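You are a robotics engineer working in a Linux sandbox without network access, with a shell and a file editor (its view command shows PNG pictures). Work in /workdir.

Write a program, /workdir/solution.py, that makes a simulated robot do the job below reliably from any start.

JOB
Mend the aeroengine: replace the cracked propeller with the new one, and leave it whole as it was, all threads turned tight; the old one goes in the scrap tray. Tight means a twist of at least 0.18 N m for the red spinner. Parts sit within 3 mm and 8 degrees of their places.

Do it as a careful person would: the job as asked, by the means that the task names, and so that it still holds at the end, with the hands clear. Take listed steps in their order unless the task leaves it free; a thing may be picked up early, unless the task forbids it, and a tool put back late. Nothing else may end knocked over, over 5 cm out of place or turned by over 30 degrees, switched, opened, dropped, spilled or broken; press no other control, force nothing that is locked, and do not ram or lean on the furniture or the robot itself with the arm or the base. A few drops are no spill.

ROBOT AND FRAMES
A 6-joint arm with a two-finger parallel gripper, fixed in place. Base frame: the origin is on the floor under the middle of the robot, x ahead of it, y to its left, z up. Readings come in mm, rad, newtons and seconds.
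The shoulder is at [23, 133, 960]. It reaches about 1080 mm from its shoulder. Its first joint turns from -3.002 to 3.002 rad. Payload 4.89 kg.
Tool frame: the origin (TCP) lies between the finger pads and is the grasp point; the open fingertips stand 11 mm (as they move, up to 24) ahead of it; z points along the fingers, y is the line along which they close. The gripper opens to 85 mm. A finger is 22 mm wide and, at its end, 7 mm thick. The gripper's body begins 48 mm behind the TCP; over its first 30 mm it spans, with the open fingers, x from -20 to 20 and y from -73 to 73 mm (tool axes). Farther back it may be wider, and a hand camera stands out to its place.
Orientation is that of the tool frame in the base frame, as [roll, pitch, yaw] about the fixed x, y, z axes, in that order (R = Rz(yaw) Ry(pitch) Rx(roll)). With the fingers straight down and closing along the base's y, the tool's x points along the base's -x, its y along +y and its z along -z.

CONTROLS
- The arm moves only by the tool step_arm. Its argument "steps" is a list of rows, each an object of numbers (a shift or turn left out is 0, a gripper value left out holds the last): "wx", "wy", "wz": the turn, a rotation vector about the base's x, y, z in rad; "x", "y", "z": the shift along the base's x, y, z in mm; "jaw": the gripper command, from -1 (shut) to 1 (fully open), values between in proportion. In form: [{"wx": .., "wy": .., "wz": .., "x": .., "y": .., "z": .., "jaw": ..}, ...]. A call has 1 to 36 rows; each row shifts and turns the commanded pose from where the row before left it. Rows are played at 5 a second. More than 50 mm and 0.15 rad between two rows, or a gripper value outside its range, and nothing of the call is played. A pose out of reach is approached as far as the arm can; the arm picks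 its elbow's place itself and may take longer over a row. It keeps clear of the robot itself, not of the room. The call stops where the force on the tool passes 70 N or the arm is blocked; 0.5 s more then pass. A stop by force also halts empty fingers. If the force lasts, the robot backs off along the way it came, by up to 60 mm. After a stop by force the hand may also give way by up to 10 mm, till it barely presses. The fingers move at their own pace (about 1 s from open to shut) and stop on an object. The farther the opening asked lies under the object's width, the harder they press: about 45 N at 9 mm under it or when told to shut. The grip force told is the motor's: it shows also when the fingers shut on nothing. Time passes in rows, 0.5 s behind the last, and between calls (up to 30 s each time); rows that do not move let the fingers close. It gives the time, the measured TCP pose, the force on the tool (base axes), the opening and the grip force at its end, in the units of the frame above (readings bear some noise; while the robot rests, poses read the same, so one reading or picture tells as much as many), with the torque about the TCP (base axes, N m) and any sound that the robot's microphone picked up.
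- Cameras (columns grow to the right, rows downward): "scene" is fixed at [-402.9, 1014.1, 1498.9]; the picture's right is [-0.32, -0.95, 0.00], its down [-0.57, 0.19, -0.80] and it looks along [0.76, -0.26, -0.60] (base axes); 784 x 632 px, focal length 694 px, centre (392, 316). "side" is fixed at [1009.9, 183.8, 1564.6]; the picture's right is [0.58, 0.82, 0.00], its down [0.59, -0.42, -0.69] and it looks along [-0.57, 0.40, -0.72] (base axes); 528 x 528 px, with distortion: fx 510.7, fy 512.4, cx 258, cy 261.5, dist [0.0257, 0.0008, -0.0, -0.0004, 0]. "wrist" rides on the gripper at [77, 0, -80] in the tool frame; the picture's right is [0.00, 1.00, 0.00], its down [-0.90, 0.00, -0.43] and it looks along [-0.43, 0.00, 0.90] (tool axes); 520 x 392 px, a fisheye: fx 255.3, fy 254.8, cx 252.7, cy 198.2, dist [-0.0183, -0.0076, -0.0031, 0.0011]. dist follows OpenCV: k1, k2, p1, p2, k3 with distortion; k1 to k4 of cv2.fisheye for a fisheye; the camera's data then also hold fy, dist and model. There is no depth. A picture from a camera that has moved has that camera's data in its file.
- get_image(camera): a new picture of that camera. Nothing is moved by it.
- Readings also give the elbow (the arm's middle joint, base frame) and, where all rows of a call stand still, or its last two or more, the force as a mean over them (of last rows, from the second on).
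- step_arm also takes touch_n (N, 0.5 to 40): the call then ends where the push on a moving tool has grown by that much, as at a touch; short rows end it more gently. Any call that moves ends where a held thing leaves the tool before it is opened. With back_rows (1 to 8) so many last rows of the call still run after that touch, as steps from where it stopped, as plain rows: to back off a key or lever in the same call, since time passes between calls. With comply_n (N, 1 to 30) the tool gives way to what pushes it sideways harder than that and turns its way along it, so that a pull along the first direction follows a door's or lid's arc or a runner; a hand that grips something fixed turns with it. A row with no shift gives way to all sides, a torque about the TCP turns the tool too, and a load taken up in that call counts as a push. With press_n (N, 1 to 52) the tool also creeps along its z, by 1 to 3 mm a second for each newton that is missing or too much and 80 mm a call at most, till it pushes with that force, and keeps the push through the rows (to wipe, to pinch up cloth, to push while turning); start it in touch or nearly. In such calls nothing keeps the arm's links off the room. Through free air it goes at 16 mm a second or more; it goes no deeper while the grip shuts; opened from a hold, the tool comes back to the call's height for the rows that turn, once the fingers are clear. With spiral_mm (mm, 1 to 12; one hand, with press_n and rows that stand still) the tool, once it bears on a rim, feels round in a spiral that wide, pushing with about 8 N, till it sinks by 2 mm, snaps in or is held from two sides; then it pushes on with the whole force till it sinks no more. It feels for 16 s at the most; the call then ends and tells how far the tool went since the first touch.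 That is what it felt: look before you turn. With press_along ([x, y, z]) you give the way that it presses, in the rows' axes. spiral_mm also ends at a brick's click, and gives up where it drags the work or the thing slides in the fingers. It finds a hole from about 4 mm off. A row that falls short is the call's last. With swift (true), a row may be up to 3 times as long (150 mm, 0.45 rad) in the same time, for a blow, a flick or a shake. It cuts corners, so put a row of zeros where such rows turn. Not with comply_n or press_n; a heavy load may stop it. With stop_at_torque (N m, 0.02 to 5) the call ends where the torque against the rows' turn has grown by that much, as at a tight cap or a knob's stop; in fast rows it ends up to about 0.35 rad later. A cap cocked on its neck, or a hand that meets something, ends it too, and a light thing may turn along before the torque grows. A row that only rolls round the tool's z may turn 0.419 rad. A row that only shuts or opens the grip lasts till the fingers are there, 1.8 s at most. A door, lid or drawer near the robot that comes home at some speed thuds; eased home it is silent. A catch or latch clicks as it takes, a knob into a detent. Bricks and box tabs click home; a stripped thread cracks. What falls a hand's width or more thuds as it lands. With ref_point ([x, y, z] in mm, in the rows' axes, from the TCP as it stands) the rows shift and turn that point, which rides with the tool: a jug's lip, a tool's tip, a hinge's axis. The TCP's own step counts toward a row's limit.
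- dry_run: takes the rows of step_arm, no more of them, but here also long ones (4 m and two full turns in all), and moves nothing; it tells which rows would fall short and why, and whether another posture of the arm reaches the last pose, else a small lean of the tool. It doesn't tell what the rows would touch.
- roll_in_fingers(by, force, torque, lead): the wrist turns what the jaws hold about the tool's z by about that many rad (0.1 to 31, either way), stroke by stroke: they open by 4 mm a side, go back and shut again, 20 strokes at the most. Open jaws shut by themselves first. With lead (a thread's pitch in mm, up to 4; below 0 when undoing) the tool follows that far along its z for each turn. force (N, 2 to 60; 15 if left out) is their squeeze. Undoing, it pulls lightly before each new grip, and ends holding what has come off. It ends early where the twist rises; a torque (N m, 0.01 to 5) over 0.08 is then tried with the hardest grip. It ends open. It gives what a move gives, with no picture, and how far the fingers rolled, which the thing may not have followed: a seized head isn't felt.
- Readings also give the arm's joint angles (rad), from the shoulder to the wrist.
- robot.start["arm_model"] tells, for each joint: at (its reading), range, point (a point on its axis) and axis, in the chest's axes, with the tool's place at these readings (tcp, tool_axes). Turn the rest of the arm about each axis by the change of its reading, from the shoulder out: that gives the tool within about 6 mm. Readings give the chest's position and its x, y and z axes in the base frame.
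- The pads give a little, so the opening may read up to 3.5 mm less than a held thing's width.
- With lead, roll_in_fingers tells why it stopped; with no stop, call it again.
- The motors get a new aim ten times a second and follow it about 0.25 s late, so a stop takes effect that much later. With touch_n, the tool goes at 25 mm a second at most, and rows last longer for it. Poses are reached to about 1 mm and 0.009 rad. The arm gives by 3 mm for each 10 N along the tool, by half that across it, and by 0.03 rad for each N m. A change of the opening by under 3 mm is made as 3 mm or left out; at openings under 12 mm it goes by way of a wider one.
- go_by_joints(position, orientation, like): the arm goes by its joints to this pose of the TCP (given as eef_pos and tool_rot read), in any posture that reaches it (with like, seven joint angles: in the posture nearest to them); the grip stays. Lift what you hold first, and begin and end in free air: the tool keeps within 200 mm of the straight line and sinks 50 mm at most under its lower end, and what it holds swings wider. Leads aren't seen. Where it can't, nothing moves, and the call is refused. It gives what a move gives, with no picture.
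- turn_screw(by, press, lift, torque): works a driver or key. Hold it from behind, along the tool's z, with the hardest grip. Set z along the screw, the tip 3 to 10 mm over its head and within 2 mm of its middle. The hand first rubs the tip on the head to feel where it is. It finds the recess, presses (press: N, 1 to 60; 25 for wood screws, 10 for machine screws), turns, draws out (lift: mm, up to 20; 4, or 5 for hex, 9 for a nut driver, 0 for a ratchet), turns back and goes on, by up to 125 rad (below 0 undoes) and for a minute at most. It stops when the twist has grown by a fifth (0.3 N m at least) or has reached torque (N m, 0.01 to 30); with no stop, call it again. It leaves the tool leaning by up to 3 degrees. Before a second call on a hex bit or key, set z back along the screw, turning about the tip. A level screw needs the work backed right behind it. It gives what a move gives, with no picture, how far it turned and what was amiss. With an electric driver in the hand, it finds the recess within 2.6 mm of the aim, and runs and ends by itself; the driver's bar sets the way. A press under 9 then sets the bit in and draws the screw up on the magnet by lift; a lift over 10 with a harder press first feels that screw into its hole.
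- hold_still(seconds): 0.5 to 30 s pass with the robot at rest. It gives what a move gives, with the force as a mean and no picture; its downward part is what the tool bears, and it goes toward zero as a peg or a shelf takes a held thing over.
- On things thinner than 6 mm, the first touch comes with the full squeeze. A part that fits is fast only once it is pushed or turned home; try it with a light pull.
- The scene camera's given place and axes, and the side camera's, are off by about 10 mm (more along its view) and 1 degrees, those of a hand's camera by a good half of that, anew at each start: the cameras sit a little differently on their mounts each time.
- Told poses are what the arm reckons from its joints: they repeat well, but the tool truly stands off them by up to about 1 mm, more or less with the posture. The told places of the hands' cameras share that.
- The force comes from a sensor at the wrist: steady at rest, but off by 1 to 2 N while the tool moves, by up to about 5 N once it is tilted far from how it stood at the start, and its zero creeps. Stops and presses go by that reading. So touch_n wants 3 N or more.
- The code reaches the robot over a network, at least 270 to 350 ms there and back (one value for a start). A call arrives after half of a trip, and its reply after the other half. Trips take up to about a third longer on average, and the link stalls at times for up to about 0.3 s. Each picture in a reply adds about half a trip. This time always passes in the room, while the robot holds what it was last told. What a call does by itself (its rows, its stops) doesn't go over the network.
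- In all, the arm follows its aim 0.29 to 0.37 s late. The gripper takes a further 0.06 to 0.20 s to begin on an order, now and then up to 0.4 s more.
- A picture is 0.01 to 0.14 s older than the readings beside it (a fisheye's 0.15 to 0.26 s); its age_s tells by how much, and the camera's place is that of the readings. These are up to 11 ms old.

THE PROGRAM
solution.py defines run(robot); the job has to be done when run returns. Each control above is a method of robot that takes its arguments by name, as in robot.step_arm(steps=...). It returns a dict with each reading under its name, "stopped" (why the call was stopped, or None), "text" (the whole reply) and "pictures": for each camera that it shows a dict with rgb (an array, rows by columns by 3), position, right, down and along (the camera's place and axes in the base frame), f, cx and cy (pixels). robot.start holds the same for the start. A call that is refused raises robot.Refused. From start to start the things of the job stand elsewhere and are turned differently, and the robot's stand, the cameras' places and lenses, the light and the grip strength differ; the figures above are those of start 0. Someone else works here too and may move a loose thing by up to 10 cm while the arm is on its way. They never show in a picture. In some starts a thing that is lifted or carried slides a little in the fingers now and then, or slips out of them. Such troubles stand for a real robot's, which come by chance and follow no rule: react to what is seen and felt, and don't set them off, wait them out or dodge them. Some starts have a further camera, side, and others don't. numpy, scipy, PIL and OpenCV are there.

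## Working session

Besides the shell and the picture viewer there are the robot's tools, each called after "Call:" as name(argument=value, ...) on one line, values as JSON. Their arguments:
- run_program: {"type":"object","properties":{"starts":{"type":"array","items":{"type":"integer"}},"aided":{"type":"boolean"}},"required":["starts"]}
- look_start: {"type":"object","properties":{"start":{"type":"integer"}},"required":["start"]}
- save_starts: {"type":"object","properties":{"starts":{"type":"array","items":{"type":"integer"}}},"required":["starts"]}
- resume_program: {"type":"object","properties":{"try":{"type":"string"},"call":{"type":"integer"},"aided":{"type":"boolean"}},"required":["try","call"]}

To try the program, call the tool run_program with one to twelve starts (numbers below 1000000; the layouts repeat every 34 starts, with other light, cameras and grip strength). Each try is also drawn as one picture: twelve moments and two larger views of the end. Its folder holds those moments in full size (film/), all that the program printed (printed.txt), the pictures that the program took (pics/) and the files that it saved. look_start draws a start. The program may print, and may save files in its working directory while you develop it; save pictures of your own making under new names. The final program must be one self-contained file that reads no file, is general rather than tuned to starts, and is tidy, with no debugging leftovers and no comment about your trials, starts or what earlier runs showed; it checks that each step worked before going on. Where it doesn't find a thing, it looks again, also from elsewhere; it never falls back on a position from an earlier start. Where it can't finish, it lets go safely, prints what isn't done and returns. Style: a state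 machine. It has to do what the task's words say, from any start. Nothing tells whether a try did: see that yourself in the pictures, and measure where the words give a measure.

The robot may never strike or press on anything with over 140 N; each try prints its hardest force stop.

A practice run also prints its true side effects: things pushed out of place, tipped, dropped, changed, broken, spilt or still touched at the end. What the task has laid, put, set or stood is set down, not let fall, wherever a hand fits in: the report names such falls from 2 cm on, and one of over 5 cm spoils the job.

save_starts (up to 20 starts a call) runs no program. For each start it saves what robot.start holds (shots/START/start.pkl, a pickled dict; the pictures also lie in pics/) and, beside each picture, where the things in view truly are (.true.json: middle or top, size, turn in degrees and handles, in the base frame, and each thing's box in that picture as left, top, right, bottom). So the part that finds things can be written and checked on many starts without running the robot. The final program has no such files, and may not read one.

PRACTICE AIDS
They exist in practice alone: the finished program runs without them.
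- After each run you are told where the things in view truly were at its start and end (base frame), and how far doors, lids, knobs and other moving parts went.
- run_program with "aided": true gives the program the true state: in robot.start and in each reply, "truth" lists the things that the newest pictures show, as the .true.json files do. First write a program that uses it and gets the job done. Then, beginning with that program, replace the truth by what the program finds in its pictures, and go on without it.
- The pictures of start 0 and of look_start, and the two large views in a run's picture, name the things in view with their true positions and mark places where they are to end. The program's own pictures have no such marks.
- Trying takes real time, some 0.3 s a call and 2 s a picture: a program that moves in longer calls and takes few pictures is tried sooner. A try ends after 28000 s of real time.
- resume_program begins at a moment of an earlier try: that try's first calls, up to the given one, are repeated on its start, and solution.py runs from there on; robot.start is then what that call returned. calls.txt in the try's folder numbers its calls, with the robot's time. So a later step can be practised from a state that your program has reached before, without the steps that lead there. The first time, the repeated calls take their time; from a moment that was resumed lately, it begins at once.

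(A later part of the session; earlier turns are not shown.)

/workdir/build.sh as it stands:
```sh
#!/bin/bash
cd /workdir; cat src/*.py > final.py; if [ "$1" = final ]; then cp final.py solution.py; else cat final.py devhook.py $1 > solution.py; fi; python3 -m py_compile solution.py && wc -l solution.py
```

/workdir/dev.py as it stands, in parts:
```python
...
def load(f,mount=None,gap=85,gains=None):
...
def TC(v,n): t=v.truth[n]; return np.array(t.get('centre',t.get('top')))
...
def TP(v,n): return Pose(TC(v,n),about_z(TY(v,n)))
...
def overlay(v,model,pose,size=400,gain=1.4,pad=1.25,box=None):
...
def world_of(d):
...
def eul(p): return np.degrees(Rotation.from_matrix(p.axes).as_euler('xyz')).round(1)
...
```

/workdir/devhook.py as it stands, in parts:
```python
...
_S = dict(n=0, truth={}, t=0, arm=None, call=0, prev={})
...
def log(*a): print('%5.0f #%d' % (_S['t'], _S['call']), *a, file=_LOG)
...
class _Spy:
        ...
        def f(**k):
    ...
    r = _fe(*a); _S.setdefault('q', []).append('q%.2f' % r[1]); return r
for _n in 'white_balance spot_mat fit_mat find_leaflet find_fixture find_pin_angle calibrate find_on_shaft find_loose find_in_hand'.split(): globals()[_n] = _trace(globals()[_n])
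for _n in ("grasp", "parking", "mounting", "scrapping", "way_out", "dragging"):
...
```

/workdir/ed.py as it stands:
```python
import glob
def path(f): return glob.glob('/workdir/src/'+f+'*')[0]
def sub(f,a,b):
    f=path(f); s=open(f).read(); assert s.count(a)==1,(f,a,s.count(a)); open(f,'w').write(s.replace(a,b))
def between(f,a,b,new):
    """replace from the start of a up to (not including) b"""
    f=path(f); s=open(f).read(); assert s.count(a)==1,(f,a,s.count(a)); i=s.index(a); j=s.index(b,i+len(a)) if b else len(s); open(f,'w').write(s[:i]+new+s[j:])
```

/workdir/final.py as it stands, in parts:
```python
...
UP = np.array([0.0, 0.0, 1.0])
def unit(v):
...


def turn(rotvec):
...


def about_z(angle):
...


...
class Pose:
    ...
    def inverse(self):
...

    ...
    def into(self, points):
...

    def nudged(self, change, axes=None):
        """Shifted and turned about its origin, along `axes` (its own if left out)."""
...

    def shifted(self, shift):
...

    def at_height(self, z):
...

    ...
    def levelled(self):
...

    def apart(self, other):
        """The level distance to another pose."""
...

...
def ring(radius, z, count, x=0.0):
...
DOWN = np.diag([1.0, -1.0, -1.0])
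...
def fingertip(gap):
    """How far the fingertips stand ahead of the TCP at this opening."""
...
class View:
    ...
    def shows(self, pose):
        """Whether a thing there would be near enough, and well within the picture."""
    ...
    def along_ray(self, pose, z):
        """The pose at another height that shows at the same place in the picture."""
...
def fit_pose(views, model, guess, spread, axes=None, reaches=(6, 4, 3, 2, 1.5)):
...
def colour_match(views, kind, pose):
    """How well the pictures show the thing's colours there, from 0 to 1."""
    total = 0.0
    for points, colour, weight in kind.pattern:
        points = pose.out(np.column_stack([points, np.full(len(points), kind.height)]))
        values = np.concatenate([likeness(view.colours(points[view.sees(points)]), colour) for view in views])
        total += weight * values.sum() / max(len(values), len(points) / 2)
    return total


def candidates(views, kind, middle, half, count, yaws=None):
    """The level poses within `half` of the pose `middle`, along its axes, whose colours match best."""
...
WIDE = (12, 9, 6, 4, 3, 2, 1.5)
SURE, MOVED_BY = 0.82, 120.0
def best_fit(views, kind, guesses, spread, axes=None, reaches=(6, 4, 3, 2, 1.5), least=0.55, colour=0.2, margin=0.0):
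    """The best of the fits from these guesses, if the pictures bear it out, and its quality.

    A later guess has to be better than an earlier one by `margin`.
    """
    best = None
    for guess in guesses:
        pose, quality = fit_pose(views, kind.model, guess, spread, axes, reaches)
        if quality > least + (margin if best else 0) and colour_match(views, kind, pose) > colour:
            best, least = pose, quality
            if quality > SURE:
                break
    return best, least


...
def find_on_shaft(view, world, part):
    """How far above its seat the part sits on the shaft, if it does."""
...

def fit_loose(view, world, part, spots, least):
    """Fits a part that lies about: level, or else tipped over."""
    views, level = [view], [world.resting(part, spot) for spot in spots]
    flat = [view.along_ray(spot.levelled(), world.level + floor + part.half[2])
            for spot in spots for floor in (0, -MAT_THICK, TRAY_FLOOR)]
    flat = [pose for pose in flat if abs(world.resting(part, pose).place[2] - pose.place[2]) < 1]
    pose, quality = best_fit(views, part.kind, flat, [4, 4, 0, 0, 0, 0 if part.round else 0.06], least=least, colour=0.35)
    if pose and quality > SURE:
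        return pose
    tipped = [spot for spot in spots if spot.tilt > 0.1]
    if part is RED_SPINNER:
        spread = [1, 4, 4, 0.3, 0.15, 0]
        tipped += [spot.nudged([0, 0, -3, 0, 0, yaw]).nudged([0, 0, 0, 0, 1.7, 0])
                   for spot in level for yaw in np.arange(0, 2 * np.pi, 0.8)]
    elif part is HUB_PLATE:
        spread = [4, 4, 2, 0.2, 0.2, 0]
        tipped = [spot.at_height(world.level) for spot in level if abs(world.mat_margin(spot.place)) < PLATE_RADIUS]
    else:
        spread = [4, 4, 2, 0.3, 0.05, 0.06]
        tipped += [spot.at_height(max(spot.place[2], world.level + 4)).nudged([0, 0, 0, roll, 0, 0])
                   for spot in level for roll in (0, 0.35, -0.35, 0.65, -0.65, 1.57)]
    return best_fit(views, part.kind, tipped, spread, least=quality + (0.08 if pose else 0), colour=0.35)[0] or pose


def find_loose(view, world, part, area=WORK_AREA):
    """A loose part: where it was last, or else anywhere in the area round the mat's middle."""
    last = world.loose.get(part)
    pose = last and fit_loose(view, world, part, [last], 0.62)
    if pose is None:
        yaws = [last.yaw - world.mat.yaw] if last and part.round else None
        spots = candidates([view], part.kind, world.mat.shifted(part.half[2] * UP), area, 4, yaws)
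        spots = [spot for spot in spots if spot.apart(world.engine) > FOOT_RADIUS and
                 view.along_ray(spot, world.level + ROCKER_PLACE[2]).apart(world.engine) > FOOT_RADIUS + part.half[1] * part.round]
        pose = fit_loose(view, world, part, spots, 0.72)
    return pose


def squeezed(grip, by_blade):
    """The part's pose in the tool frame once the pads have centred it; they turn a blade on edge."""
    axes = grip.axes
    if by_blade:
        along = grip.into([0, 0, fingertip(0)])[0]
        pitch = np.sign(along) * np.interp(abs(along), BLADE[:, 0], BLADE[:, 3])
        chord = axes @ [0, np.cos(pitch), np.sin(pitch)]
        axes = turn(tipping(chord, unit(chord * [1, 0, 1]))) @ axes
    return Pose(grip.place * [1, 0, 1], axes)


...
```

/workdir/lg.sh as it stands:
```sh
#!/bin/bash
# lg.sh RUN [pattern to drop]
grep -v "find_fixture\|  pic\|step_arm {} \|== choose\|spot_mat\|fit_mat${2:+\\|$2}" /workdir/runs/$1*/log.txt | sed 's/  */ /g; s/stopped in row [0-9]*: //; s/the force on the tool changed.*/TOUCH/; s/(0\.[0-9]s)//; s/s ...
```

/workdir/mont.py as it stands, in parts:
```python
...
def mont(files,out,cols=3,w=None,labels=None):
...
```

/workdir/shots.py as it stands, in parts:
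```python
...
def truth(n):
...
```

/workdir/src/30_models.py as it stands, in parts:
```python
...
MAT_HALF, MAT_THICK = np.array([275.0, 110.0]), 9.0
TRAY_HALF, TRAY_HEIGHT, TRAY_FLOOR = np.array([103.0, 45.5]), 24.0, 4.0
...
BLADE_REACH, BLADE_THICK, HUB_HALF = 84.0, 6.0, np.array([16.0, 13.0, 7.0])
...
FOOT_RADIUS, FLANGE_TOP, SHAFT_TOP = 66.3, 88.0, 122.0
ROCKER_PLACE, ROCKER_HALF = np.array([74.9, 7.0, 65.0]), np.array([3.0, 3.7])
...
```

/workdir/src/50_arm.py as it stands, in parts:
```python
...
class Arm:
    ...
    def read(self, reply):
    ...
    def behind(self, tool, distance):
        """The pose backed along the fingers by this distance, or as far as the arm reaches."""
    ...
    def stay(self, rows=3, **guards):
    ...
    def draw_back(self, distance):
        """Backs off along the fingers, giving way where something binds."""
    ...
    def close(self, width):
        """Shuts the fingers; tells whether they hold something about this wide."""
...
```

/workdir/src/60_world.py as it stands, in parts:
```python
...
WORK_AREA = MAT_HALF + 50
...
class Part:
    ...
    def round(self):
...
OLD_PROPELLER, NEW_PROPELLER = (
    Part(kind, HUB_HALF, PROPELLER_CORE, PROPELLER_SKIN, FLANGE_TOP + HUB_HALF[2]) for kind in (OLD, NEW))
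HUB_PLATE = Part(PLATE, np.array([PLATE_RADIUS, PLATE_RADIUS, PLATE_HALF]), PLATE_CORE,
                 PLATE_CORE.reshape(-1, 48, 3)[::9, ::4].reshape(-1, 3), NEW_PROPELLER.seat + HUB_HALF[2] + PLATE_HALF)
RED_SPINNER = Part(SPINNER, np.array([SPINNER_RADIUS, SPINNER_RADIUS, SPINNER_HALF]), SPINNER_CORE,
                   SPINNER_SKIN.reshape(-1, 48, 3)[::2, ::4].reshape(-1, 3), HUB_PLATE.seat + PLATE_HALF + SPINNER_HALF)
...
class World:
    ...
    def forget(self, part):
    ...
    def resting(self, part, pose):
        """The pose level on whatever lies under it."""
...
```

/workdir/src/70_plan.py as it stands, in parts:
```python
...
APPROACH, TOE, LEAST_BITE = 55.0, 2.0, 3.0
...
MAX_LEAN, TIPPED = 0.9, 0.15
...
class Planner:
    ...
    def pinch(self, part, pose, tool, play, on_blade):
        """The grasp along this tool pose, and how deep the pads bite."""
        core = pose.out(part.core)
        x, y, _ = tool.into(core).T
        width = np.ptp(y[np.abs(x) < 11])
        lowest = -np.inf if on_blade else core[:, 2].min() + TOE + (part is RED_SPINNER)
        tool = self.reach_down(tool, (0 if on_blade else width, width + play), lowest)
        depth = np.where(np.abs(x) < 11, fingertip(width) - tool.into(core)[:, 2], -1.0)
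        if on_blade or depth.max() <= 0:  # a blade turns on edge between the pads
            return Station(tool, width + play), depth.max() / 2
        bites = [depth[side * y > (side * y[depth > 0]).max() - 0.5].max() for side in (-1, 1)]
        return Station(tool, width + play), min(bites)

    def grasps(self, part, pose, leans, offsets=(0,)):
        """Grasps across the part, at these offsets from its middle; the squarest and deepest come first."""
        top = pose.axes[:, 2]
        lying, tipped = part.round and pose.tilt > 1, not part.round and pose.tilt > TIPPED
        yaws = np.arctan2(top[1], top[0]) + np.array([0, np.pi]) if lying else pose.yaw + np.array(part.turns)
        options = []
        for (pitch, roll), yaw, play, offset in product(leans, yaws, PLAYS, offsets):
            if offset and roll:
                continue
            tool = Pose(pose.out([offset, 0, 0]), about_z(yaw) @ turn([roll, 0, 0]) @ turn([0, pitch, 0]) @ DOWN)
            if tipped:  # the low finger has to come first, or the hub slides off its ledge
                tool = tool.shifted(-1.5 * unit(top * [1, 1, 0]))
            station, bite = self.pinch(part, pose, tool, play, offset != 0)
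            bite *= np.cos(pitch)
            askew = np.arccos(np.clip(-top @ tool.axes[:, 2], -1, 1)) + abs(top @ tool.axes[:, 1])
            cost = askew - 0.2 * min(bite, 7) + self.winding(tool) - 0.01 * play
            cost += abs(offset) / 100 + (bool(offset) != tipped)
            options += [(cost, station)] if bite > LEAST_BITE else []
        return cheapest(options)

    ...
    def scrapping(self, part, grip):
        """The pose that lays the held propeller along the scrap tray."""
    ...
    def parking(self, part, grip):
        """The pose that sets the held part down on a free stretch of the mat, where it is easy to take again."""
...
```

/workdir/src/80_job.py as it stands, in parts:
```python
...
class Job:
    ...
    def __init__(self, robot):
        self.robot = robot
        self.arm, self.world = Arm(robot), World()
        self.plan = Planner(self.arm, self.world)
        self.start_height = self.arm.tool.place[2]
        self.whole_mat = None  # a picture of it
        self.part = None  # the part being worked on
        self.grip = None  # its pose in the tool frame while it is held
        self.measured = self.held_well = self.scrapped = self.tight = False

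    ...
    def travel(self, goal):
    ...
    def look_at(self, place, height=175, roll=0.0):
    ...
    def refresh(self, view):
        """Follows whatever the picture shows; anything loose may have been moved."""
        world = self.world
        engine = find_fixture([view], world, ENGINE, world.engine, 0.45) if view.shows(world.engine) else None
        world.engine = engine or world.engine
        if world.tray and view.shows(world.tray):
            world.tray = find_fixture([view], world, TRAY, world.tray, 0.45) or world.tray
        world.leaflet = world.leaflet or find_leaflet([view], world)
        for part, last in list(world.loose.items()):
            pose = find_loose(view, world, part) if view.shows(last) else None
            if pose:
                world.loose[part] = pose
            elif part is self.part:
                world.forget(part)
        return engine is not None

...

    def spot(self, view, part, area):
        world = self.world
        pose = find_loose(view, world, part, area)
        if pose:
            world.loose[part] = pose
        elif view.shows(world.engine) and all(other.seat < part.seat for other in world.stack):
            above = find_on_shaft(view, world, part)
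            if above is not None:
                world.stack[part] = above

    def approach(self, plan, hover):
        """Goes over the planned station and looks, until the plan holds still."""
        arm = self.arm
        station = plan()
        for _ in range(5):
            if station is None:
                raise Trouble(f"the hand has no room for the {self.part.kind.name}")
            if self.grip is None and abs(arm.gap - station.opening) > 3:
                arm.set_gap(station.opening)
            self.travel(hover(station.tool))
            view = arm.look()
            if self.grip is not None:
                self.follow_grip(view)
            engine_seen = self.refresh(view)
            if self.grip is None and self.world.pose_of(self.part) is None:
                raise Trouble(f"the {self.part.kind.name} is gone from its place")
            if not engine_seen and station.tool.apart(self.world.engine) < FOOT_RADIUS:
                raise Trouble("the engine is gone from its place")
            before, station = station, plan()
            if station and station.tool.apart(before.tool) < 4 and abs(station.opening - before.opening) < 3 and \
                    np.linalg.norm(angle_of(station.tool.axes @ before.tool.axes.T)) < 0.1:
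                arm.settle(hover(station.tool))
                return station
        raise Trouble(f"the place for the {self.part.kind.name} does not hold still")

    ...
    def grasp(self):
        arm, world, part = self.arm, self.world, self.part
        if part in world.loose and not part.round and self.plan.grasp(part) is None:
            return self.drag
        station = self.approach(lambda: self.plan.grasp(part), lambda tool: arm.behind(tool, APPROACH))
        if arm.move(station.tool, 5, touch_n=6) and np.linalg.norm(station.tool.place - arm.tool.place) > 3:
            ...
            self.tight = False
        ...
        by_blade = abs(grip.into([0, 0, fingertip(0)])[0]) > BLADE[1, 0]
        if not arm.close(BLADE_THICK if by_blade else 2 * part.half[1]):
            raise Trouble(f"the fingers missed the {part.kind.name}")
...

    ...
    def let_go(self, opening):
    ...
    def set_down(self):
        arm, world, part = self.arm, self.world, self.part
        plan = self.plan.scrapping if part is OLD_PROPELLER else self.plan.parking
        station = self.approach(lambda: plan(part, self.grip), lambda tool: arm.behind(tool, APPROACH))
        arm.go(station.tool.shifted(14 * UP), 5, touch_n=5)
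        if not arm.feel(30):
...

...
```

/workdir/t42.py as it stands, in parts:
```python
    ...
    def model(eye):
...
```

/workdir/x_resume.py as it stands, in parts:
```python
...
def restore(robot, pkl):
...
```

```bash
cd /workdir && cat > /tmp/e.py <<'EOF'
import sys; sys.path.insert(0,'/workdir')
from ed import *
between('65','''    else:
        spread = [4, 4, 2, 0.3, 0.05, 0.06]''','def find_loose','''    else:
        spread = [4, 4, 2, 0.3, 0.05, 0.06]
        tipped += [spot.at_height(max(spot.place[2], world.level + 4)).nudged([0, 0, 0, roll, 0, 0])
                   for spot in level for roll in (0, 0.35, -0.35, 0.65, -0.65)]
        tipped += [view.along_ray(spot, spot.place[2] + 6).nudged([0, 0, 0, np.pi / 2, 0, 0]) for spot in level]
    return best_fit(views, part.kind, tipped, spread, least=quality + (0.08 if pose else 0), colour=0.18)[0] or pose


''')
sub('70','not part.round and pose.tilt > TIPPED\n','not part.round and TIPPED < pose.tilt < 1.3\n')
sub('80','''        if not arm.close(BLADE_THICK if by_blade else 2 * part.half[1]):''','''        on_edge = abs(grip.axes[1, 2]) > 0.7
        if not arm.close(BLADE_THICK if by_blade else 2 * part.half[2 if on_edge else 1]):''')
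sub('80','''        plan = self.plan.scrapping if part is OLD_PROPELLER else self.plan.parking
        station = self.approach(lambda: plan(part, self.grip), lambda tool: arm.behind(tool, APPROACH))
''','''        station = self.approach(lambda: self.plan.laying(part, self.grip), lambda tool: arm.behind(tool, APPROACH))
''')
open(path('70'),'a').write('') 
s=open(path('70')).read().rstrip('\n')+'''

    def laying(self, part, grip):
        """The cracked propeller goes in the tray if it is held fit for that; all else is parked."""
        return part is OLD_PROPELLER and self.scrapping(part, grip) or self.parking(part, grip)


'''
open(path('70'),'w').write(s)
EOF
python3 /tmp/e.py; cat > x_a.py <<'EOF'
def drop_test(robot, pkl, part, grip, count, seed, scrapped=False):
    job = restore(robot, pkl); arm = job.arm; w = job.world; T = _S['truth']; rng = np.random.default_rng(seed)
    name = {'spinner': 'red spinner'}.get(part.kind.name, part.kind.name)
    job.part, job.grip, arm.held, job.scrapped = part, grip, 2 * part.half[1], scrapped; w.forget(part)
    for k in range(count):
        off = about_z(rng.uniform(0, 7)) @ [rng.uniform(3, 30), 0, 0]
        seat = w.seat(part).nudged([0, 0, 0, 0, 0, rng.uniform(-.3, .3)])
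        tools = sorted((seat.nudged([0, 0, 0, 0, 0, a]) @ job.grip.inverse() for a in part.turns), key=job.plan.winding)
        job.travel(tools[0].shifted(off + 55 * UP)); job.let_go(60); arm.stay(8); job.look_at(w.engine.place, 205); t = T[name]
        print(k, 'off', off[:2], 'lands', w.engine.into(t['centre']), t['yaw'], t['tilt'], 'pic', _S['n'] - 1, 'call', _S['call'], end=' '); n = _S['call']
        log('DROPPED', k)
        state, troubles, steps = job.recover, 0, 0
        while not (job.grip and job.part is part and job.held_well):
            try: state = state()
            except Trouble as e:
                print('[%s]' % e, end=' '); troubles += 1; state = job.recover
                if troubles > 3 or 'not to be seen' in str(e): return
            steps += 1
            if steps > 20 or state is None: print('too long'); return
        print('regained in', _S['call'] - n)
def main(robot):
    drop_test(robot, '032_start111/%s' % PIC, OLD_PROPELLER, Pose([0, 0, 17.9], DOWN), 10, 1)
EOF
grep -B1 "#83 .*pic" runs/032_start111/log.txt | cut -c1-100; grep "#\(37\|57\|105\|130\|154\) .*pic" runs/032_start111/log.txt | cut -c1-100
```

```text
  298 #83       TRUTH cracked propeller [564. 661. 939.] -101.0 0
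  298 #83     pic 17 P[564.2 659.5 957.6][-179.8    0.1 -101.2]
  207 #37     pic 9 P[565.6 660.  994.6][-179.3    0.1   11.6]
  249 #57     pic 13 P[564.7 660.2 971.7][ 180.    -0.3 -137.4]
  342 #105     pic 21 P[406.  753.8 870.4][-179.8    0.1 -148.1]
  393 #130     pic 24 P[614.6 513.6 869.5][-179.9   -0.1 -137.4]
  439 #154     pic 27 P[677.2 579.3 870.9][-179.8    0.1 -150.1]
```

```bash
cd /workdir && sed -i "s/'032_start111\/%s' % PIC/'032_start111\/017'/" x_a.py && ./build.sh "x_resume.py x_a.py"
```

```text
1734 solution.py
```

Call:
resume_program(try="032_start111", call=83, aided=true)

```text
start 111: the program ran to its end; ended at 409 s after 62 calls; force stops 0; side effects: re prop old was dropped, not set down; picture: runs/033_start111/film.png
truly, at the start (base frame, mm): model aeroengine middle [566.0, 661.0, 850.0], turned -102.0 degrees; new propeller middle [406.0, 754.0, 796.0], turned 32.0 degrees; hub plate middle [564.0, 661.0, 895.0], turned -102.0 degrees; red spinner middle [564.0, 661.0, 918.0], turned -102.0 degrees; cracked propeller middle [564.0, 661.0, 884.0], turned -102.0 degrees; scrap tray top [750.0, 483.0, 793.0], turned -43.0 degrees
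truly, at the end (base frame, mm): model aeroengine middle [566.0, 661.0, 850.0], turned -102.0 degrees; new propeller middle [406.0, 754.0, 796.0], turned 32.0 degrees; hub plate middle [615.0, 514.0, 793.0], turned -101.0 degrees; red spinner middle [677.0, 580.0, 807.0], turned 45.0 degrees; cracked propeller middle [480.0, 576.0, 794.0], turned -141.0 degrees; scrap tray top [750.0, 483.0, 793.0], turned -43.0 degrees; teal project board middle [590.0, 633.0, 784.0], turned -43.0 degrees; scrap tray middle [750.0, 483.0, 801.0], turned -43.0 degrees; steel parts dish middle [707.0, 842.0, 801.0], turned -45.0 degrees; timer dial middle [608.0, 912.0, 828.0], turned to 0.0 degrees (shut 0.0, open 355.0); kitchen timer middle [608.0, 912.0, 797.0], turned -45.0 degrees; pencil middle [795.0, 760.0, 784.0], turned 43.0 degrees
truly, parts that move: timer dial turns from 0 (shut) to 355 (open) degrees: 0 at the start, 0 to 0 on the way, 0 at the end; right mouse button turns from 0 (shut) to 2 (open) degrees: -0 at the start, -0 to -0 on the way, -0 at the end; left mouse button turns from 0 (shut) to 2 (open) degrees: -0 at the start, -0 to -0 on the way, -0 at the end
0 off [-25.9 -12.2] lands [-66.1 -99.9   4.8] -141.0 163 pic 0 call 7 [the cracked propeller is gone from its place] [the cracked propeller is gone from its place] [the cracked propeller is gone from its place] [the cracked propeller is gone from its place]
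```

```bash
cd /workdir && ./lg.sh 033_start111 'spinner\|hub plate\|new prop' | head -40; cat > t50.py <<'EOF'
from dev import *
run=sys.argv[1]; part={'old':OLD_PROPELLER,'new':NEW_PROPELLER,'plate':HUB_PLATE,'spinner':RED_SPINNER}[sys.argv[2]]; ims=[];lab=[]
name={'spinner': 'red spinner'}.get(part.kind.name, part.kind.name)
for n in map(int,sys.argv[3:]):
    v=load(f'runs/{run}/{n:03d}.pkl'); w=world_of(v.d); t=time.time(); p=find_loose(v,w,part); tr=v.truth[name]
    print(n,tr['centre'],tr['yaw'],tr['tilt'],p and (p.place.round(1),eul(p)),round(time.time()-t,1))
    ims.append(overlay(v,part.kind.model if p else (lambda e:part.kind.model(e)[:1]),p or TP(v,name),400,1.8,box=110 if not part.round else 50)); lab.append(str(n))
mont(ims,'v/a.png',min(4,len(ims)),400,lab)
EOF
python3 t50.py 033_start111 old 1 2 3 4
```

```text
 309 #7 TRUTH cracked propeller [480. 576. 794.] -141.0 163
 309 #7 DROPPED 0
 309 #7 == recover
 316 #12 == find
 322 #16 find_loose cracked propeller [325. 160.] -> P[479.2 572.7 787.2][0. 0. 36.] q0.28 q0.79 q0.26 q0.30 q0.23 q0.41 q0.23 q0.30 
 322 #16 == grasp
 322 #16 grasp cracked propeller -> S(P[475.8 570.2 811.1][-180. 10. -144.] o44) 
 322 #16 grasp cracked propeller -> S(P[475.8 570.2 811.1][-180. 10. -144.] o44) 
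 330 #20 find_loose cracked propeller -> None q0.42 q0.50 q0.50 q0.49 q0.30 q0.52 q0.27 q0.43 
 330 #20 !! grasp the cracked propeller is gone from its place
 330 #20 == recover
 340 #24 {'touch_n': 7} [461.2 559.4 919.3] gap 44.1 0.0  
 343 #26 == find
 348 #30 find_loose cracked propeller [325. 160.] -> P[479.3 572.7 787.2][0. 0. 36.1] q0.30 q0.78 q0.30 q0.26 q0.24 q0.29 q0.31 q0.23 
 348 #30 == grasp
 348 #30 grasp cracked propeller -> S(P[475.9 570.3 811.1][-180. 10. -143.9] o44) 
 348 #30 grasp cracked propeller -> S(P[475.9 570.3 811.1][-180. 10. -143.9] o44) 
 356 #34 find_loose cracked propeller -> None q0.39 q0.50 q0.48 q0.51 q0.30 q0.50 q0.26 q0.43 
 356 #34 !! grasp the cracked propeller is gone from its place
 356 #34 == recover
 366 #38 {'touch_n': 7} [461.3 559.6 919. ] gap 44.1 0.0  
 369 #40 == find
 374 #44 find_loose cracked propeller [325. 160.] -> P[479.3 572.8 787.2][0. 0. 36.3] q0.31 q0.77 q0.31 q0.34 q0.27 q0.35 q0.23 q0.25 
 374 #44 == grasp
 374 #44 grasp cracked propeller -> S(P[475.9 570.3 811.1][-180. 10. -143.7] o44) 
 374 #44 grasp cracked propeller -> S(P[475.9 570.3 811.1][-180. 10. -143.7] o44) 
 382 #48 find_loose cracked propeller -> None q0.38 q0.48 q0.48 q0.48 q0.29 q0.49 q0.33 q0.46 
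 382 #48 !! grasp the cracked propeller is gone from its place
 382 #48 == recover
 392 #52 {'touch_n': 7} [460.4 559.8 918.5] gap 44.1 0.0  
 395 #54 == find
 400 #58 find_loose cracked propeller [325. 160.] -> P[479.4 572.5 787.2][0. 0. 36.2] q0.29 q0.79 q0.29 q0.38 q0.27 q0.35 q0.23 q0.26 
 400 #58 == grasp
 400 #58 grasp cracked propeller -> S(P[476. 570. 811.1][-180. 10. -143.8] o44) 
 400 #58 grasp cracked propeller -> S(P[476. 570. 811.1][-180. 10. -143.8] o44) 
 408 #62 find_loose cracked propeller -> None q0.39 q0.49 q0.48 q0.48 q0.31 q0.49 q0.28 q0.44 
 408 #62 !! grasp the cracked propeller is gone from its place
1 [480.0, 576.0, 794.0] -141.0 163 (array([478.2, 572.8, 787.2]), array([ 0. ,  0. , 39.4])) 0.8
2 [480.0, 576.0, 794.0] -141.0 163 (array([479.2, 572.7, 787.2]), array([ 0.,  0., 36.])) 0.7
3 [480.0, 576.0, 794.0] -141.0 163 None 0.8
4 [480.0, 576.0, 794.0] -141.0 163 (array([478. , 572.8, 787.2]), array([ 0. ,  0. , 39.3])) 0.8
```

View /workdir/v/a.png

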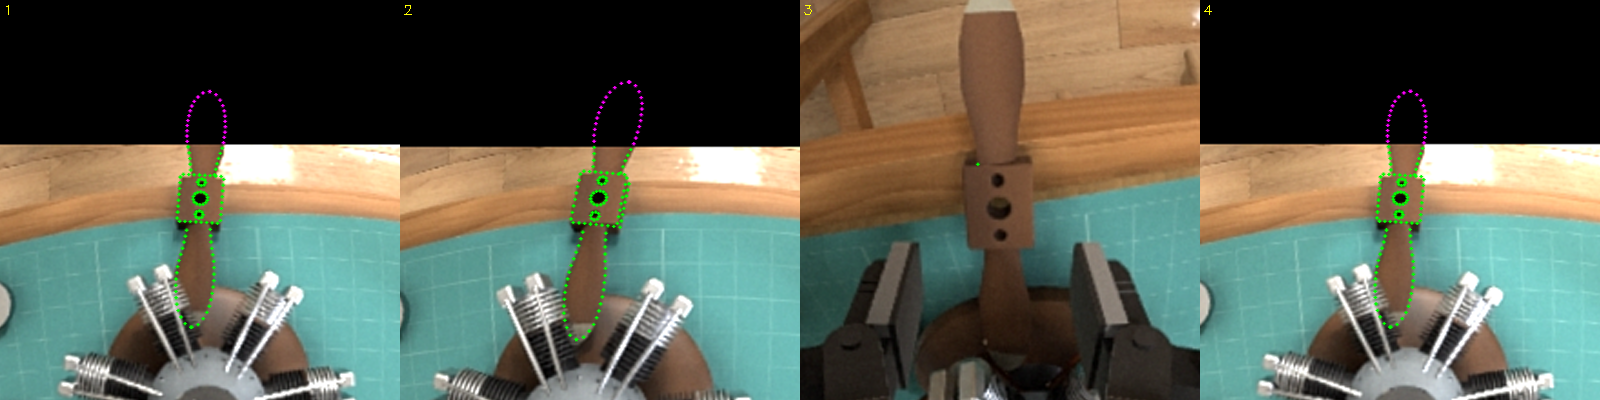

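```bash
cd /workdir && cat > /tmp/e.py <<'EOF'
import sys; sys.path.insert(0,'/workdir')
from ed import *
sub('65','''        if quality > least + (margin if best else 0) and colour_match(views, kind, pose) > colour:''',
'''        if quality > least + (margin if best else 0) and \\
                colour_match(views, kind, pose) > colour * (1 + np.cos(pose.tilt)) / 2:''')
between('65','def fit_loose(','def squeezed','''def fit_askew(view, part, spots, heights, least):
    """Fits a part that may lie at any slant, at about one of these heights."""
    if part is RED_SPINNER:
        spread = [1, 4, 4, 0.3, 0.15, 0]
        slants = [about_z(yaw) @ turn([0, 1.7, 0]) for yaw in np.arange(0, 2 * np.pi, 0.8)]
    elif part is HUB_PLATE:
        spread = [4, 4, 3, 0.2, 0.2, 0]
        slants = [np.eye(3)] + [turn(axis) for axis in ring(0.5, 0, 6)]
    else:
        spread = [4, 4, 3, 0.3, 0.1, 0.06]
        slants = [turn([roll, 0, 0]) for roll in (0, 0.35, -0.35, 0.65, -0.65, np.pi / 2)]
        slants += [turn([0, pitch, 0]) @ turn([roll, 0, 0]) for pitch in (0.3, -0.3, 0.6, -0.6) for roll in (0, 0.5, -0.5)]
    guesses = [view.along_ray(spot.levelled(), z) @ Pose(np.zeros(3), slant)
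               for spot, z, slant in product(spots, heights, slants)]
    return best_fit([view], part.kind, guesses, spread, reaches=WIDE[1:], least=least, colour=0.35)[0]


def fit_loose(view, world, part, spots, least):
    """Fits a part that lies about: level, or else askew."""
    flat = [view.along_ray(spot.levelled(), world.level + floor + part.half[2])
            for spot in spots for floor in (0, -MAT_THICK, TRAY_FLOOR)]
    flat = [pose for pose in flat if abs(world.resting(part, pose).place[2] - pose.place[2]) < 1]
    spread = [4, 4, 0, 0, 0, 0 if part.round else 0.06]
    pose, quality = best_fit([view], part.kind, flat, spread, least=least, colour=0.35)
    if pose and quality > SURE:
        return pose
    return fit_askew(view, part, spots, [world.level + min(part.half[1:]) + 2], quality + (0.08 if pose else 0)) or pose


def find_loose(view, world, part, area=WORK_AREA):
    """A loose part: where it was last, or else anywhere in the area round the mat's middle, off the engine."""
    last = world.loose.get(part)
    pose = last and fit_loose(view, world, part, [last], 0.62)
    if pose is None:
        yaws = [last.yaw - world.mat.yaw] if last and part.round else None
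        spots = candidates([view], part.kind, world.mat.shifted(part.half[2] * UP), area, 4, yaws)
        hidden = FOOT_RADIUS + (part.half[1] if part.round else 0)
        spots = [spot for spot in spots if spot.apart(world.engine) > FOOT_RADIUS and
                 view.along_ray(spot, world.level + ROCKER_PLACE[2]).apart(world.engine) > hidden]
        pose = fit_loose(view, world, part, spots, 0.72)
    return pose


def find_fallen(view, world, part):
    """A part that has fallen on the engine or leans against it."""
    spots = candidates([view], part.kind, world.engine.shifted(ROCKER_PLACE[2] * UP), (100, 100), 4)
    return fit_askew(view, part, spots, world.level + np.arange(20, 111, 22), 0.7)


''')
sub('70','''lying, tipped = part.round and pose.tilt > 1, not part.round and TIPPED < pose.tilt < 1.3''',
 '''lying, tipped = part.round and pose.tilt > 1, not part.round and TIPPED < abs(pose.axes[2, 1]) < 0.95''')
sub('70','''        width = np.ptp(y[np.abs(x) < 11])
        lowest = -np.inf if on_blade else core[:, 2].min() + TOE + (part is RED_SPINNER)
''','''        between = np.abs(x) < 11
        width = np.ptp(y[between])
        lowest = core[between, 2].min() + (-10 if on_blade else TOE + (part is RED_SPINNER))
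''')
sub('70','np.where(np.abs(x) < 11, fingertip(width)','np.where(between, fingertip(width)')
sub('80','''            pose = find_loose(view, world, part) if view.shows(last) else None
            if pose:''','''            pose = find_loose(view, world, part) if view.shows(last) else None
            if pose is None and part is self.part:
                pose = find_fallen(view, world, part)
            if pose:''')
between('80','    def spot(self','    def approach','''    def spot(self, view, part, area):
        """Looks for the part on the mat, then on the shaft, then on the rest of the engine."""
        world = self.world
        pose = find_loose(view, world, part, area)
        if pose is None and view.shows(world.engine):
            above = find_on_shaft(view, world, part) if all(other.seat < part.seat for other in world.stack) else None
            if above is not None:
                world.stack[part] = above
                return
            pose = find_fallen(view, world, part) if part in self.lifted else None
        if pose:
            world.loose[part] = pose

''')
sub('80','''        self.measured = self.held_well''','''        self.lifted = set()  # the parts that have been in the hand
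        self.measured = self.held_well''')
sub('80','''        world.forget(part)
        arm.draw_back(APPROACH)''','''        self.lifted.add(part)
        world.forget(part)
        arm.draw_back(APPROACH)''')
sub('80','''            if pose is None and part is self.part:
''','''            if pose is None and part is self.part and part in self.lifted:
''')
EOF
python3 /tmp/e.py; python3 t50.py 033_start111 old 1 2 3 4;  python3 t50.py 032_start107 old 17 18 19 23 24 25 26 27 28 32; sed -i 's/w.forget(part)$/w.forget(part); job.lifted.add(part)/' x_a.py; sed -i "s/find_loose find_in_hand/find_loose find_fallen find_in_hand/" devhook.py
```

```text
1 [480.0, 576.0, 794.0] -141.0 163 (array([481.5, 576. , 797.6]), array([  1.7, -16.1,  38.9])) 0.7
2 [480.0, 576.0, 794.0] -141.0 163 (array([480.9, 576.1, 796.3]), array([  2.4, -15.9,  38.5])) 0.8
3 [480.0, 576.0, 794.0] -141.0 163 (array([477.1, 573.4, 799.9]), array([  1.5, -15.5,  38.8])) 0.3
4 [480.0, 576.0, 794.0] -141.0 163 (array([481.4, 575.9, 797.9]), array([  0.5, -16.3,  38.7])) 0.7
17 [486.0, 547.0, 798.0] -88.0 175 (array([486.5, 547.3, 798.9]), array([-0.2, -4.3, 92.4])) 0.7
18 [486.0, 547.0, 798.0] -88.0 175 (array([486.4, 547.1, 798.8]), array([-0.4, -4.6, 92.3])) 0.5
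19 [486.0, 547.0, 798.0] -88.0 175 (array([487.1, 545.4, 796.3]), array([ 0. ,  0. , 91.2])) 0.4
23 [492.0, 546.0, 796.0] -95.0 180 (array([492.7, 546.3, 797.4]), array([-0.2, -0.2, 85.3])) 0.0
24 [492.0, 546.0, 796.0] -95.0 180 (array([493.1, 547.2, 796.3]), array([ 0. ,  0. , 85.1])) 0.0
25 [484.0, 547.0, 802.0] -92.0 90 (array([482.7, 546.9, 795.7]), array([91.2,  0.7, 88.4])) 1.1
26 [484.0, 547.0, 802.0] -92.0 90 (array([482.8, 547.5, 795.8]), array([90.6, -0.2, 88. ])) 1.2
27 [484.0, 547.0, 802.0] -92.0 90 (array([482.4, 550.5, 799.6]), array([93. , -1.9, 86.9])) 1.4
28 [484.0, 547.0, 802.0] -92.0 90 (array([485. , 548. , 797.4]), array([88.9,  1.3, 88. ])) 0.1
32 [484.0, 547.0, 802.0] -92.0 90 (array([485.3, 548.8, 797.7]), array([88.5,  1.2, 88. ])) 0.4
```

```bash
cd /workdir && cat > t51.py <<'EOF'
from dev import *
ims=[]
for run,n in (('033_start111',3),('033_start111',2),('032_start107',28),('032_start107',25),('032_start107',23)):
    v=load(f'runs/{run}/{n:03d}.pkl'); w=world_of(v.d); p=find_loose(v,w,OLD_PROPELLER); c=TC(v,'cracked propeller'); print(n,p.place-c, np.linalg.norm(v.camera.place-c))
    for k in range(3):
        p,q=fit_pose([v],propeller_model,p,[10,10,10,.3,.1,.06],reaches=(3,2,1.5)); print('   ',p.place-c,eul(p),round(q,2))
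    ims.append(overlay(v,propeller_model,p,500,1.8,box=110))
    p,q=fit_pose([v],propeller_model,Pose(c,p.axes),[1,1,1,.3,.1,.06],reaches=(3,2,1.5)); print(' T ',p.place-c,eul(p),round(q,2))
mont(ims[:3],'v/a.png',3,500,list('abc'))
EOF
python3 t51.py
```

```text
3 [-2.86 -2.59  5.87] 182.02499686228384
    [ 0.17 -0.26  1.24] [  1.9 -17.8  38.9] 0.84
    [ 0.22 -0.21  1.16] [  1.9 -17.8  38.9] 0.84
    [ 0.21 -0.21  1.17] [  2.  -17.8  38.9] 0.84
 T  [ 0.46 -0.    0.63] [  2.1 -18.   38.9] 0.83
2 [0.92 0.13 2.26] 269.2220765304653
    [ 0.74 -0.56 -0.13] [  2.3 -15.   38.4] 0.9
    [ 0.71 -0.59 -0.2 ] [  2.3 -14.6  38.3] 0.9
    [ 0.71 -0.63 -0.37] [  2.4 -14.6  38.3] 0.9
 T  [ 0.65 -0.51  0.05] [  2.6 -14.6  38.3] 0.9
28 [ 1.03  0.95 -4.61] 157.14648786134967
    [ 0.96 -0.22 -6.48] [89.4  2.5 87.9] 0.79
    [ 0.94 -0.64 -7.06] [89.7  3.1 87.9] 0.79
    [ 0.94 -0.51 -6.88] [89.7  3.1 87.9] 0.81
 T  [ 1.24 -0.09 -0.17] [88.2  2.3 88.4] 0.7
25 [-1.29 -0.13 -6.33] 278.7788595696763
    [ -2.61  -0.36 -10.94] [91.1  1.7 88.7] 0.85
    [ -3.55  -0.59 -14.08] [91.2  3.5 89.3] 0.9
    [ -3.65  -0.64 -14.48] [91.3  4.2 89.4] 0.89
 T  [ 0.4   0.31 -0.2 ] [92.5  4.6 89.3] 0.84
23 [0.66 0.29 1.4 ] 170.21800502467087
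    [0.69 0.27 1.25] [-0.4 -0.2 85.2] 0.84
    [0.68 0.26 1.19] [-0.2 -0.2 85.3] 0.85
    [0.68 0.27 1.22] [-0.3 -0.2 85.3] 0.85
 T  [0.69 0.03 0.16] [-0.4  0.3 85.2] 0.8
```

View /workdir/v/a.png

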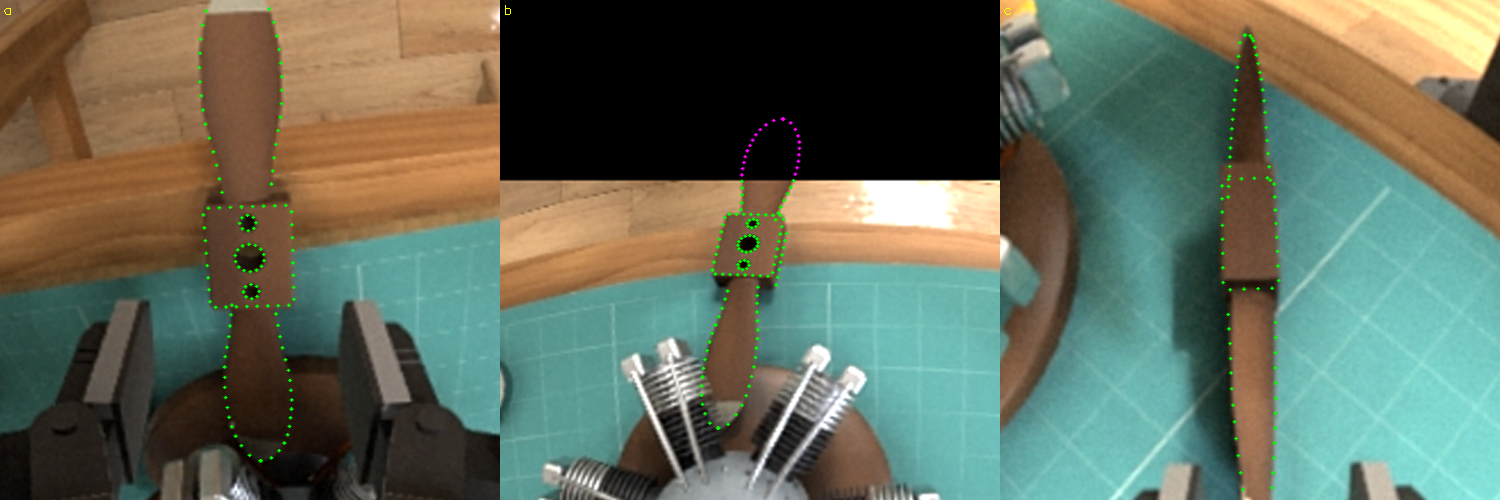

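```bash
cd /workdir && cat > /tmp/e.py <<'EOF'
import sys; sys.path.insert(0,'/workdir')
from ed import *
between('65','def fit_askew(','def fit_loose','''def fit_askew(view, world, part, spots, heights, least):
    """Fits a part that may lie at any slant, at about one of these heights over the mat."""
    if part is RED_SPINNER:
        swing, slants = [0.3, 0.15, 0], [about_z(yaw) @ turn([0, 1.7, 0]) for yaw in np.arange(0, 2 * np.pi, 0.8)]
    elif part is HUB_PLATE:
        swing, slants = [0.2, 0.2, 0], [turn(axis) for axis in (0 * UP, *ring(0.5, 0, 6))]
    else:
        angles = [(0, roll) for roll in (0, 0.35, -0.35, 0.65, -0.65, np.pi / 2)]
        angles += product((0.3, -0.3, 0.6, -0.6), (0, 0.5, -0.5))
        swing, slants = [0.3, 0.1, 0.06], Rotation.from_euler("YX", angles).as_matrix()
    guesses = [view.along_ray(spot.levelled(), world.level + z) @ Pose(0 * UP, slant)
               for spot, z, slant in product(spots, heights, slants)]
    pose, _ = best_fit([view], part.kind, guesses, [4, 4, 3, *swing], reaches=WIDE[1:], least=least, colour=0.35)
    if pose is None:
        return None
    pose, _ = fit_pose([view], part.kind.model, pose, [10, 10, 10, *swing], reaches=(3, 2, 1.5))
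    skin = pose.out(part.skin)
    return view.along_ray(pose, pose.place[2] + max(0, (world.floor(skin, -3) - skin[:, 2]).max()))


''')
sub('65','''    return fit_askew(view, part, spots, [world.level + min(part.half[1:]) + 2], quality + (0.08 if pose else 0)) or pose''',
'''    return fit_askew(view, world, part, spots, [min(part.half)], quality + (0.08 if pose else 0)) or pose''')
sub('65','fit_askew(view, part, spots, world.level + np.arange(20, 111, 22), 0.7)','fit_askew(view, world, part, spots, np.arange(20, 111, 22), 0.7)')
EOF
python3 /tmp/e.py; nproc; cat > t52.py <<'EOF'
"""regression of find_loose on all saved pictures"""
from dev import *
from multiprocessing import Pool
cv2.setNumThreads(1)
def one(f):
    out=[]
    try: d=pickle.load(open(f,'rb'))
    except Exception: return out
    if not d.get('world') or not d['world']['engine'] or not d['world']['tray'] or not d['truth']: return out
    v=load(f); w=world_of(d)
    for part,last in w.loose.items():
        name={'spinner': 'red spinner'}.get(part.kind.name, part.kind.name); t=v.truth.get(name)
        if not t: continue
        c=TC(v,name); dist=np.linalg.norm(v.camera.place-c)
        if dist>200 or unit(v.camera.into(c))[2]<.85 or np.linalg.norm((c-v.tool.place)[:2])>70 or c[2]>815: continue
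        t0=time.process_time(); p=find_loose(v,w,part)
        out.append((f[5:],name,t['tilt'],None if p is None else (p.place-c,np.degrees(p.tilt)),time.process_time()-t0))
    return out
if __name__=='__main__':
    fs=sorted(f for f in glob.glob('runs/0[23]*/*.pkl'))
    R=[r for o in Pool().map(one,fs,20) for r in o]; print(len(R),'max time',max(r[4] for r in R))
    for r in R:
        tl=min(r[2],180-r[2])
        if r[3] is None or np.linalg.norm(r[3][0])>3 or abs(r[3][1]-tl)>5 or tl>2: print(r[0],r[1][:7],r[2],r[3] and (r[3][0].round(1),round(r[3][1])))
EOF
OMP_NUM_THREADS=1 python3 t52.py
```

```text
2
527 max time 2.0526965379999993
020_start61/018.pkl cracked 0 None
023_start38/011.pkl new pro 39 (array([ 0.5,  0.4, -0.1]), 39)
023_start66/009.pkl new pro 33 (array([ 1.5, -0.5,  0.8]), 33)
029_start78/015.pkl red spi 0 (array([-5.7,  0.8, -3.9]), 81)
029_start78/024.pkl red spi 0 (array([-5.7,  0.8, -3.8]), 82)
030_start100/009.pkl new pro 33 (array([ 1.3,  0.2, -0.2]), 33)
031_start97/001.pkl new pro 6 (array([-1.5, -0.4,  2.1]), 7)
031_start97/002.pkl new pro 0 None
031_start97/004.pkl new pro 6 (array([-1.4, -0.8,  2.2]), 7)
033_start111/003.pkl cracked 163 (array([-6.6, -5.4, 12.7]), 18)
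033_start111/006.pkl cracked 163 (array([-6.3, -5.3, 12.7]), 18)
033_start111/009.pkl cracked 163 (array([-6.6, -5.4, 12.7]), 18)
033_start111/012.pkl cracked 163 (array([-6.1, -5.4, 12.7]), 18)
```

```bash
cd /workdir && python3 - <<'EOF'
import sys; sys.path.insert(0,'/workdir')
from ed import *
sub('65','''    skin = pose.out(part.skin)
    return view.along_ray(pose, pose.place[2] + max(0, (world.floor(skin, -3) - skin[:, 2]).max()))''','''    middle = pose.out(part.skin[np.abs(part.skin[:, 0]) <= part.half[0]])
    return view.along_ray(pose, pose.place[2] + max(0, (world.floor(middle, -3) - middle[:, 2]).max()))''')
EOF
python3 t50.py 033_start111 old 3;  python3 t50.py 032_start107 old 25 26 27 28 32; grep "find_loose spinner" runs/029_start78/log.txt | cut -c1-150; python3 t50.py 029_start78 spinner 15 24
```

```text
3 [480.0, 576.0, 794.0] -141.0 163 (array([480.2, 575.8, 795.3]), array([  1.9, -17.7,  38.9])) 0.3
25 [484.0, 547.0, 802.0] -92.0 90 (array([484.6, 544.8, 803.1]), array([91.2,  2.2, 88.8])) 1.3
26 [484.0, 547.0, 802.0] -92.0 90 (array([484.1, 545.1, 802.5]), array([90.5,  0.2, 88.1])) 1.5
27 [484.0, 547.0, 802.0] -92.0 90 (array([484.7, 548.2, 803.4]), array([92.4, -2.8, 86.3])) 1.5
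28 [484.0, 547.0, 802.0] -92.0 90 (array([485. , 550.5, 803.1]), array([89.5,  2.6, 87.9])) 0.3
32 [484.0, 547.0, 802.0] -92.0 90 (array([485.1, 550.5, 803.2]), array([89.2,  2.7, 88. ])) 0.3
  216 #48    find_loose spinner -> P[570.5 700.5 806.6][ -0.    0.  137.8] q0.95 (0.0s)
  224 #52    find_loose spinner -> P[569.8 701.2 806.6][ -0.    0.  137.8] q1.00 (0.0s)
  245 #64    find_loose spinner -> P[571.8 701.5 806.6][ -0.    0.  137.8] q0.81 q0.46 q0.64 q0.34 q0.13 q0.30 q0.84 q0.63 (0.0s)
  262 #73    find_loose spinner -> None q0.86 q0.36 q0.54 q0.37 q0.31 q0.43 q0.56 q0.50 (0.2s)
  270 #79    find_loose spinner -> P[570.2 701.1 806.6][ -0.    0.  137.8] q0.95 (0.0s)
  314 #104    find_loose spinner -> P[572.5 700.6 806.6][ -0.    0.  137.8] q0.97 (0.0s)
  318 #106    find_loose spinner -> P[572.9 700.8 806.6][ -0.    0.  137.8] q1.00 (0.0s)
  339 #118    find_loose spinner -> P[570.1 701.2 806.6][ -0.    0.  137.8] q1.00 (0.0s)
  381 #132    find_loose spinner -> None q0.90 q0.31 q0.58 q0.42 q0.27 q0.40 q0.56 q0.44 (0.1s)
  401 #144    find_loose spinner -> P[570.  701.3 806.6][ -0.    0.  137.8] q1.00 (0.0s)
  424 #156    find_loose spinner -> P[571.5 701.2 806.6][ -0.    0.  137.8] q0.95 (0.0s)
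15 [572.0, 701.0, 807.0] 130.0 0 (array([566.3, 701.8, 803.1]), array([-173.3,   80.5,    3.5])) 0.1
24 [572.0, 701.0, 807.0] 130.0 0 (array([566.3, 701.8, 803.2]), array([-173.5,   81.6,    3.5])) 0.1
```

View /workdir/v/a.png

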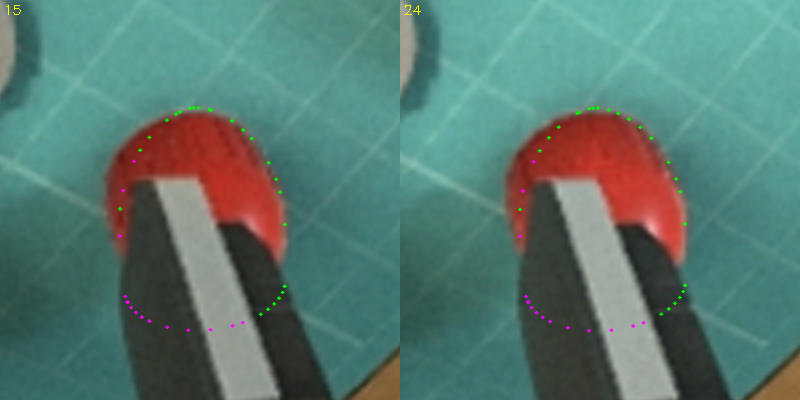

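```bash
cd /workdir && python3 - <<'EOF'
import sys; sys.path.insert(0,'/workdir')
from ed import *
sub('65','''        if quality > least + (margin if best else 0) and \\
                colour_match(views, kind, pose) > colour * (1 + np.cos(pose.tilt)) / 2:''',
'''        if quality > least + (margin if best else 0) and colour_match(views, kind, pose) > colour:''')
sub('40','''    return total

''','''    return total * (2 - np.cos(pose.tilt) if kind.period else 1)  # a propeller on edge shows little of itself

''')
EOF
python3 t50.py 029_start78 spinner 15 24; python3 t50.py 032_start107 old 25 28; ./build.sh "x_resume.py x_a.py"
```

```text
15 [572.0, 701.0, 807.0] 130.0 0 (array([566.3, 701.8, 803.1]), array([-173.3,   80.5,    3.5])) 0.1
24 [572.0, 701.0, 807.0] 130.0 0 (array([566.3, 701.8, 803.2]), array([-173.5,   81.6,    3.5])) 0.1
25 [484.0, 547.0, 802.0] -92.0 90 (array([484.6, 544.8, 803.1]), array([91.2,  2.2, 88.8])) 1.6
28 [484.0, 547.0, 802.0] -92.0 90 (array([485. , 550.5, 803.1]), array([89.5,  2.6, 87.9])) 0.3
1756 solution.py
```

Call:
resume_program(try="032_start111", call=83, aided=true)

```text
start 111: the program ran to its end; ended at 424 s after 38 calls; force stops 0; side effects: none; picture: runs/034_start111/film.png
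truly, at the start (base frame, mm): model aeroengine middle [566.0, 661.0, 850.0], turned -102.0 degrees; new propeller middle [406.0, 754.0, 796.0], turned 32.0 degrees; hub plate middle [564.0, 661.0, 895.0], turned -102.0 degrees; red spinner middle [564.0, 661.0, 918.0], turned -102.0 degrees; cracked propeller middle [564.0, 661.0, 884.0], turned -102.0 degrees; scrap tray top [750.0, 483.0, 793.0], turned -43.0 degrees
truly, at the end (base frame, mm): model aeroengine middle [566.0, 661.0, 850.0], turned -102.0 degrees; new propeller middle [406.0, 754.0, 796.0], turned 32.0 degrees; hub plate middle [615.0, 514.0, 793.0], turned -101.0 degrees; red spinner middle [677.0, 580.0, 807.0], turned 45.0 degrees; cracked propeller middle [526.0, 622.0, 848.0], turned -126.0 degrees; scrap tray top [750.0, 483.0, 793.0], turned -43.0 degrees; scrap tray middle [750.0, 483.0, 801.0], turned -43.0 degrees; teal project board middle [590.0, 633.0, 784.0], turned -43.0 degrees; pencil middle [795.0, 760.0, 784.0], turned 43.0 degrees; magnifying glass middle [919.0, 707.0, 789.0], turned 25.0 degrees; steel parts dish middle [707.0, 842.0, 801.0], turned -45.0 degrees
truly, parts that move: timer dial turns from 0 (shut) to 355 (open) degrees: 0 at the start, 0 to 0 on the way, 0 at the end; right mouse button turns from 0 (shut) to 2 (open) degrees: -0 at the start, -0 to -0 on the way, -0 at the end; left mouse button turns from 0 (shut) to 2 (open) degrees: -0 at the start, -0 to -0 on the way, -0 at the end; scroll wheel turns from 0 (shut) to 360 (open) degrees: 0 at the start, 0 to 0 on the way, 0 at the end; tweezer leg turns from 0 (shut) to 6 (open) degrees: -0 at the start, -0 to -0 on the way, -0 at the end
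0 off [-25.9 -12.2] lands [-30.3 -45.6  58.8] -126.0 74 pic 0 call 7 [the cracked propeller is not to be seen]
```

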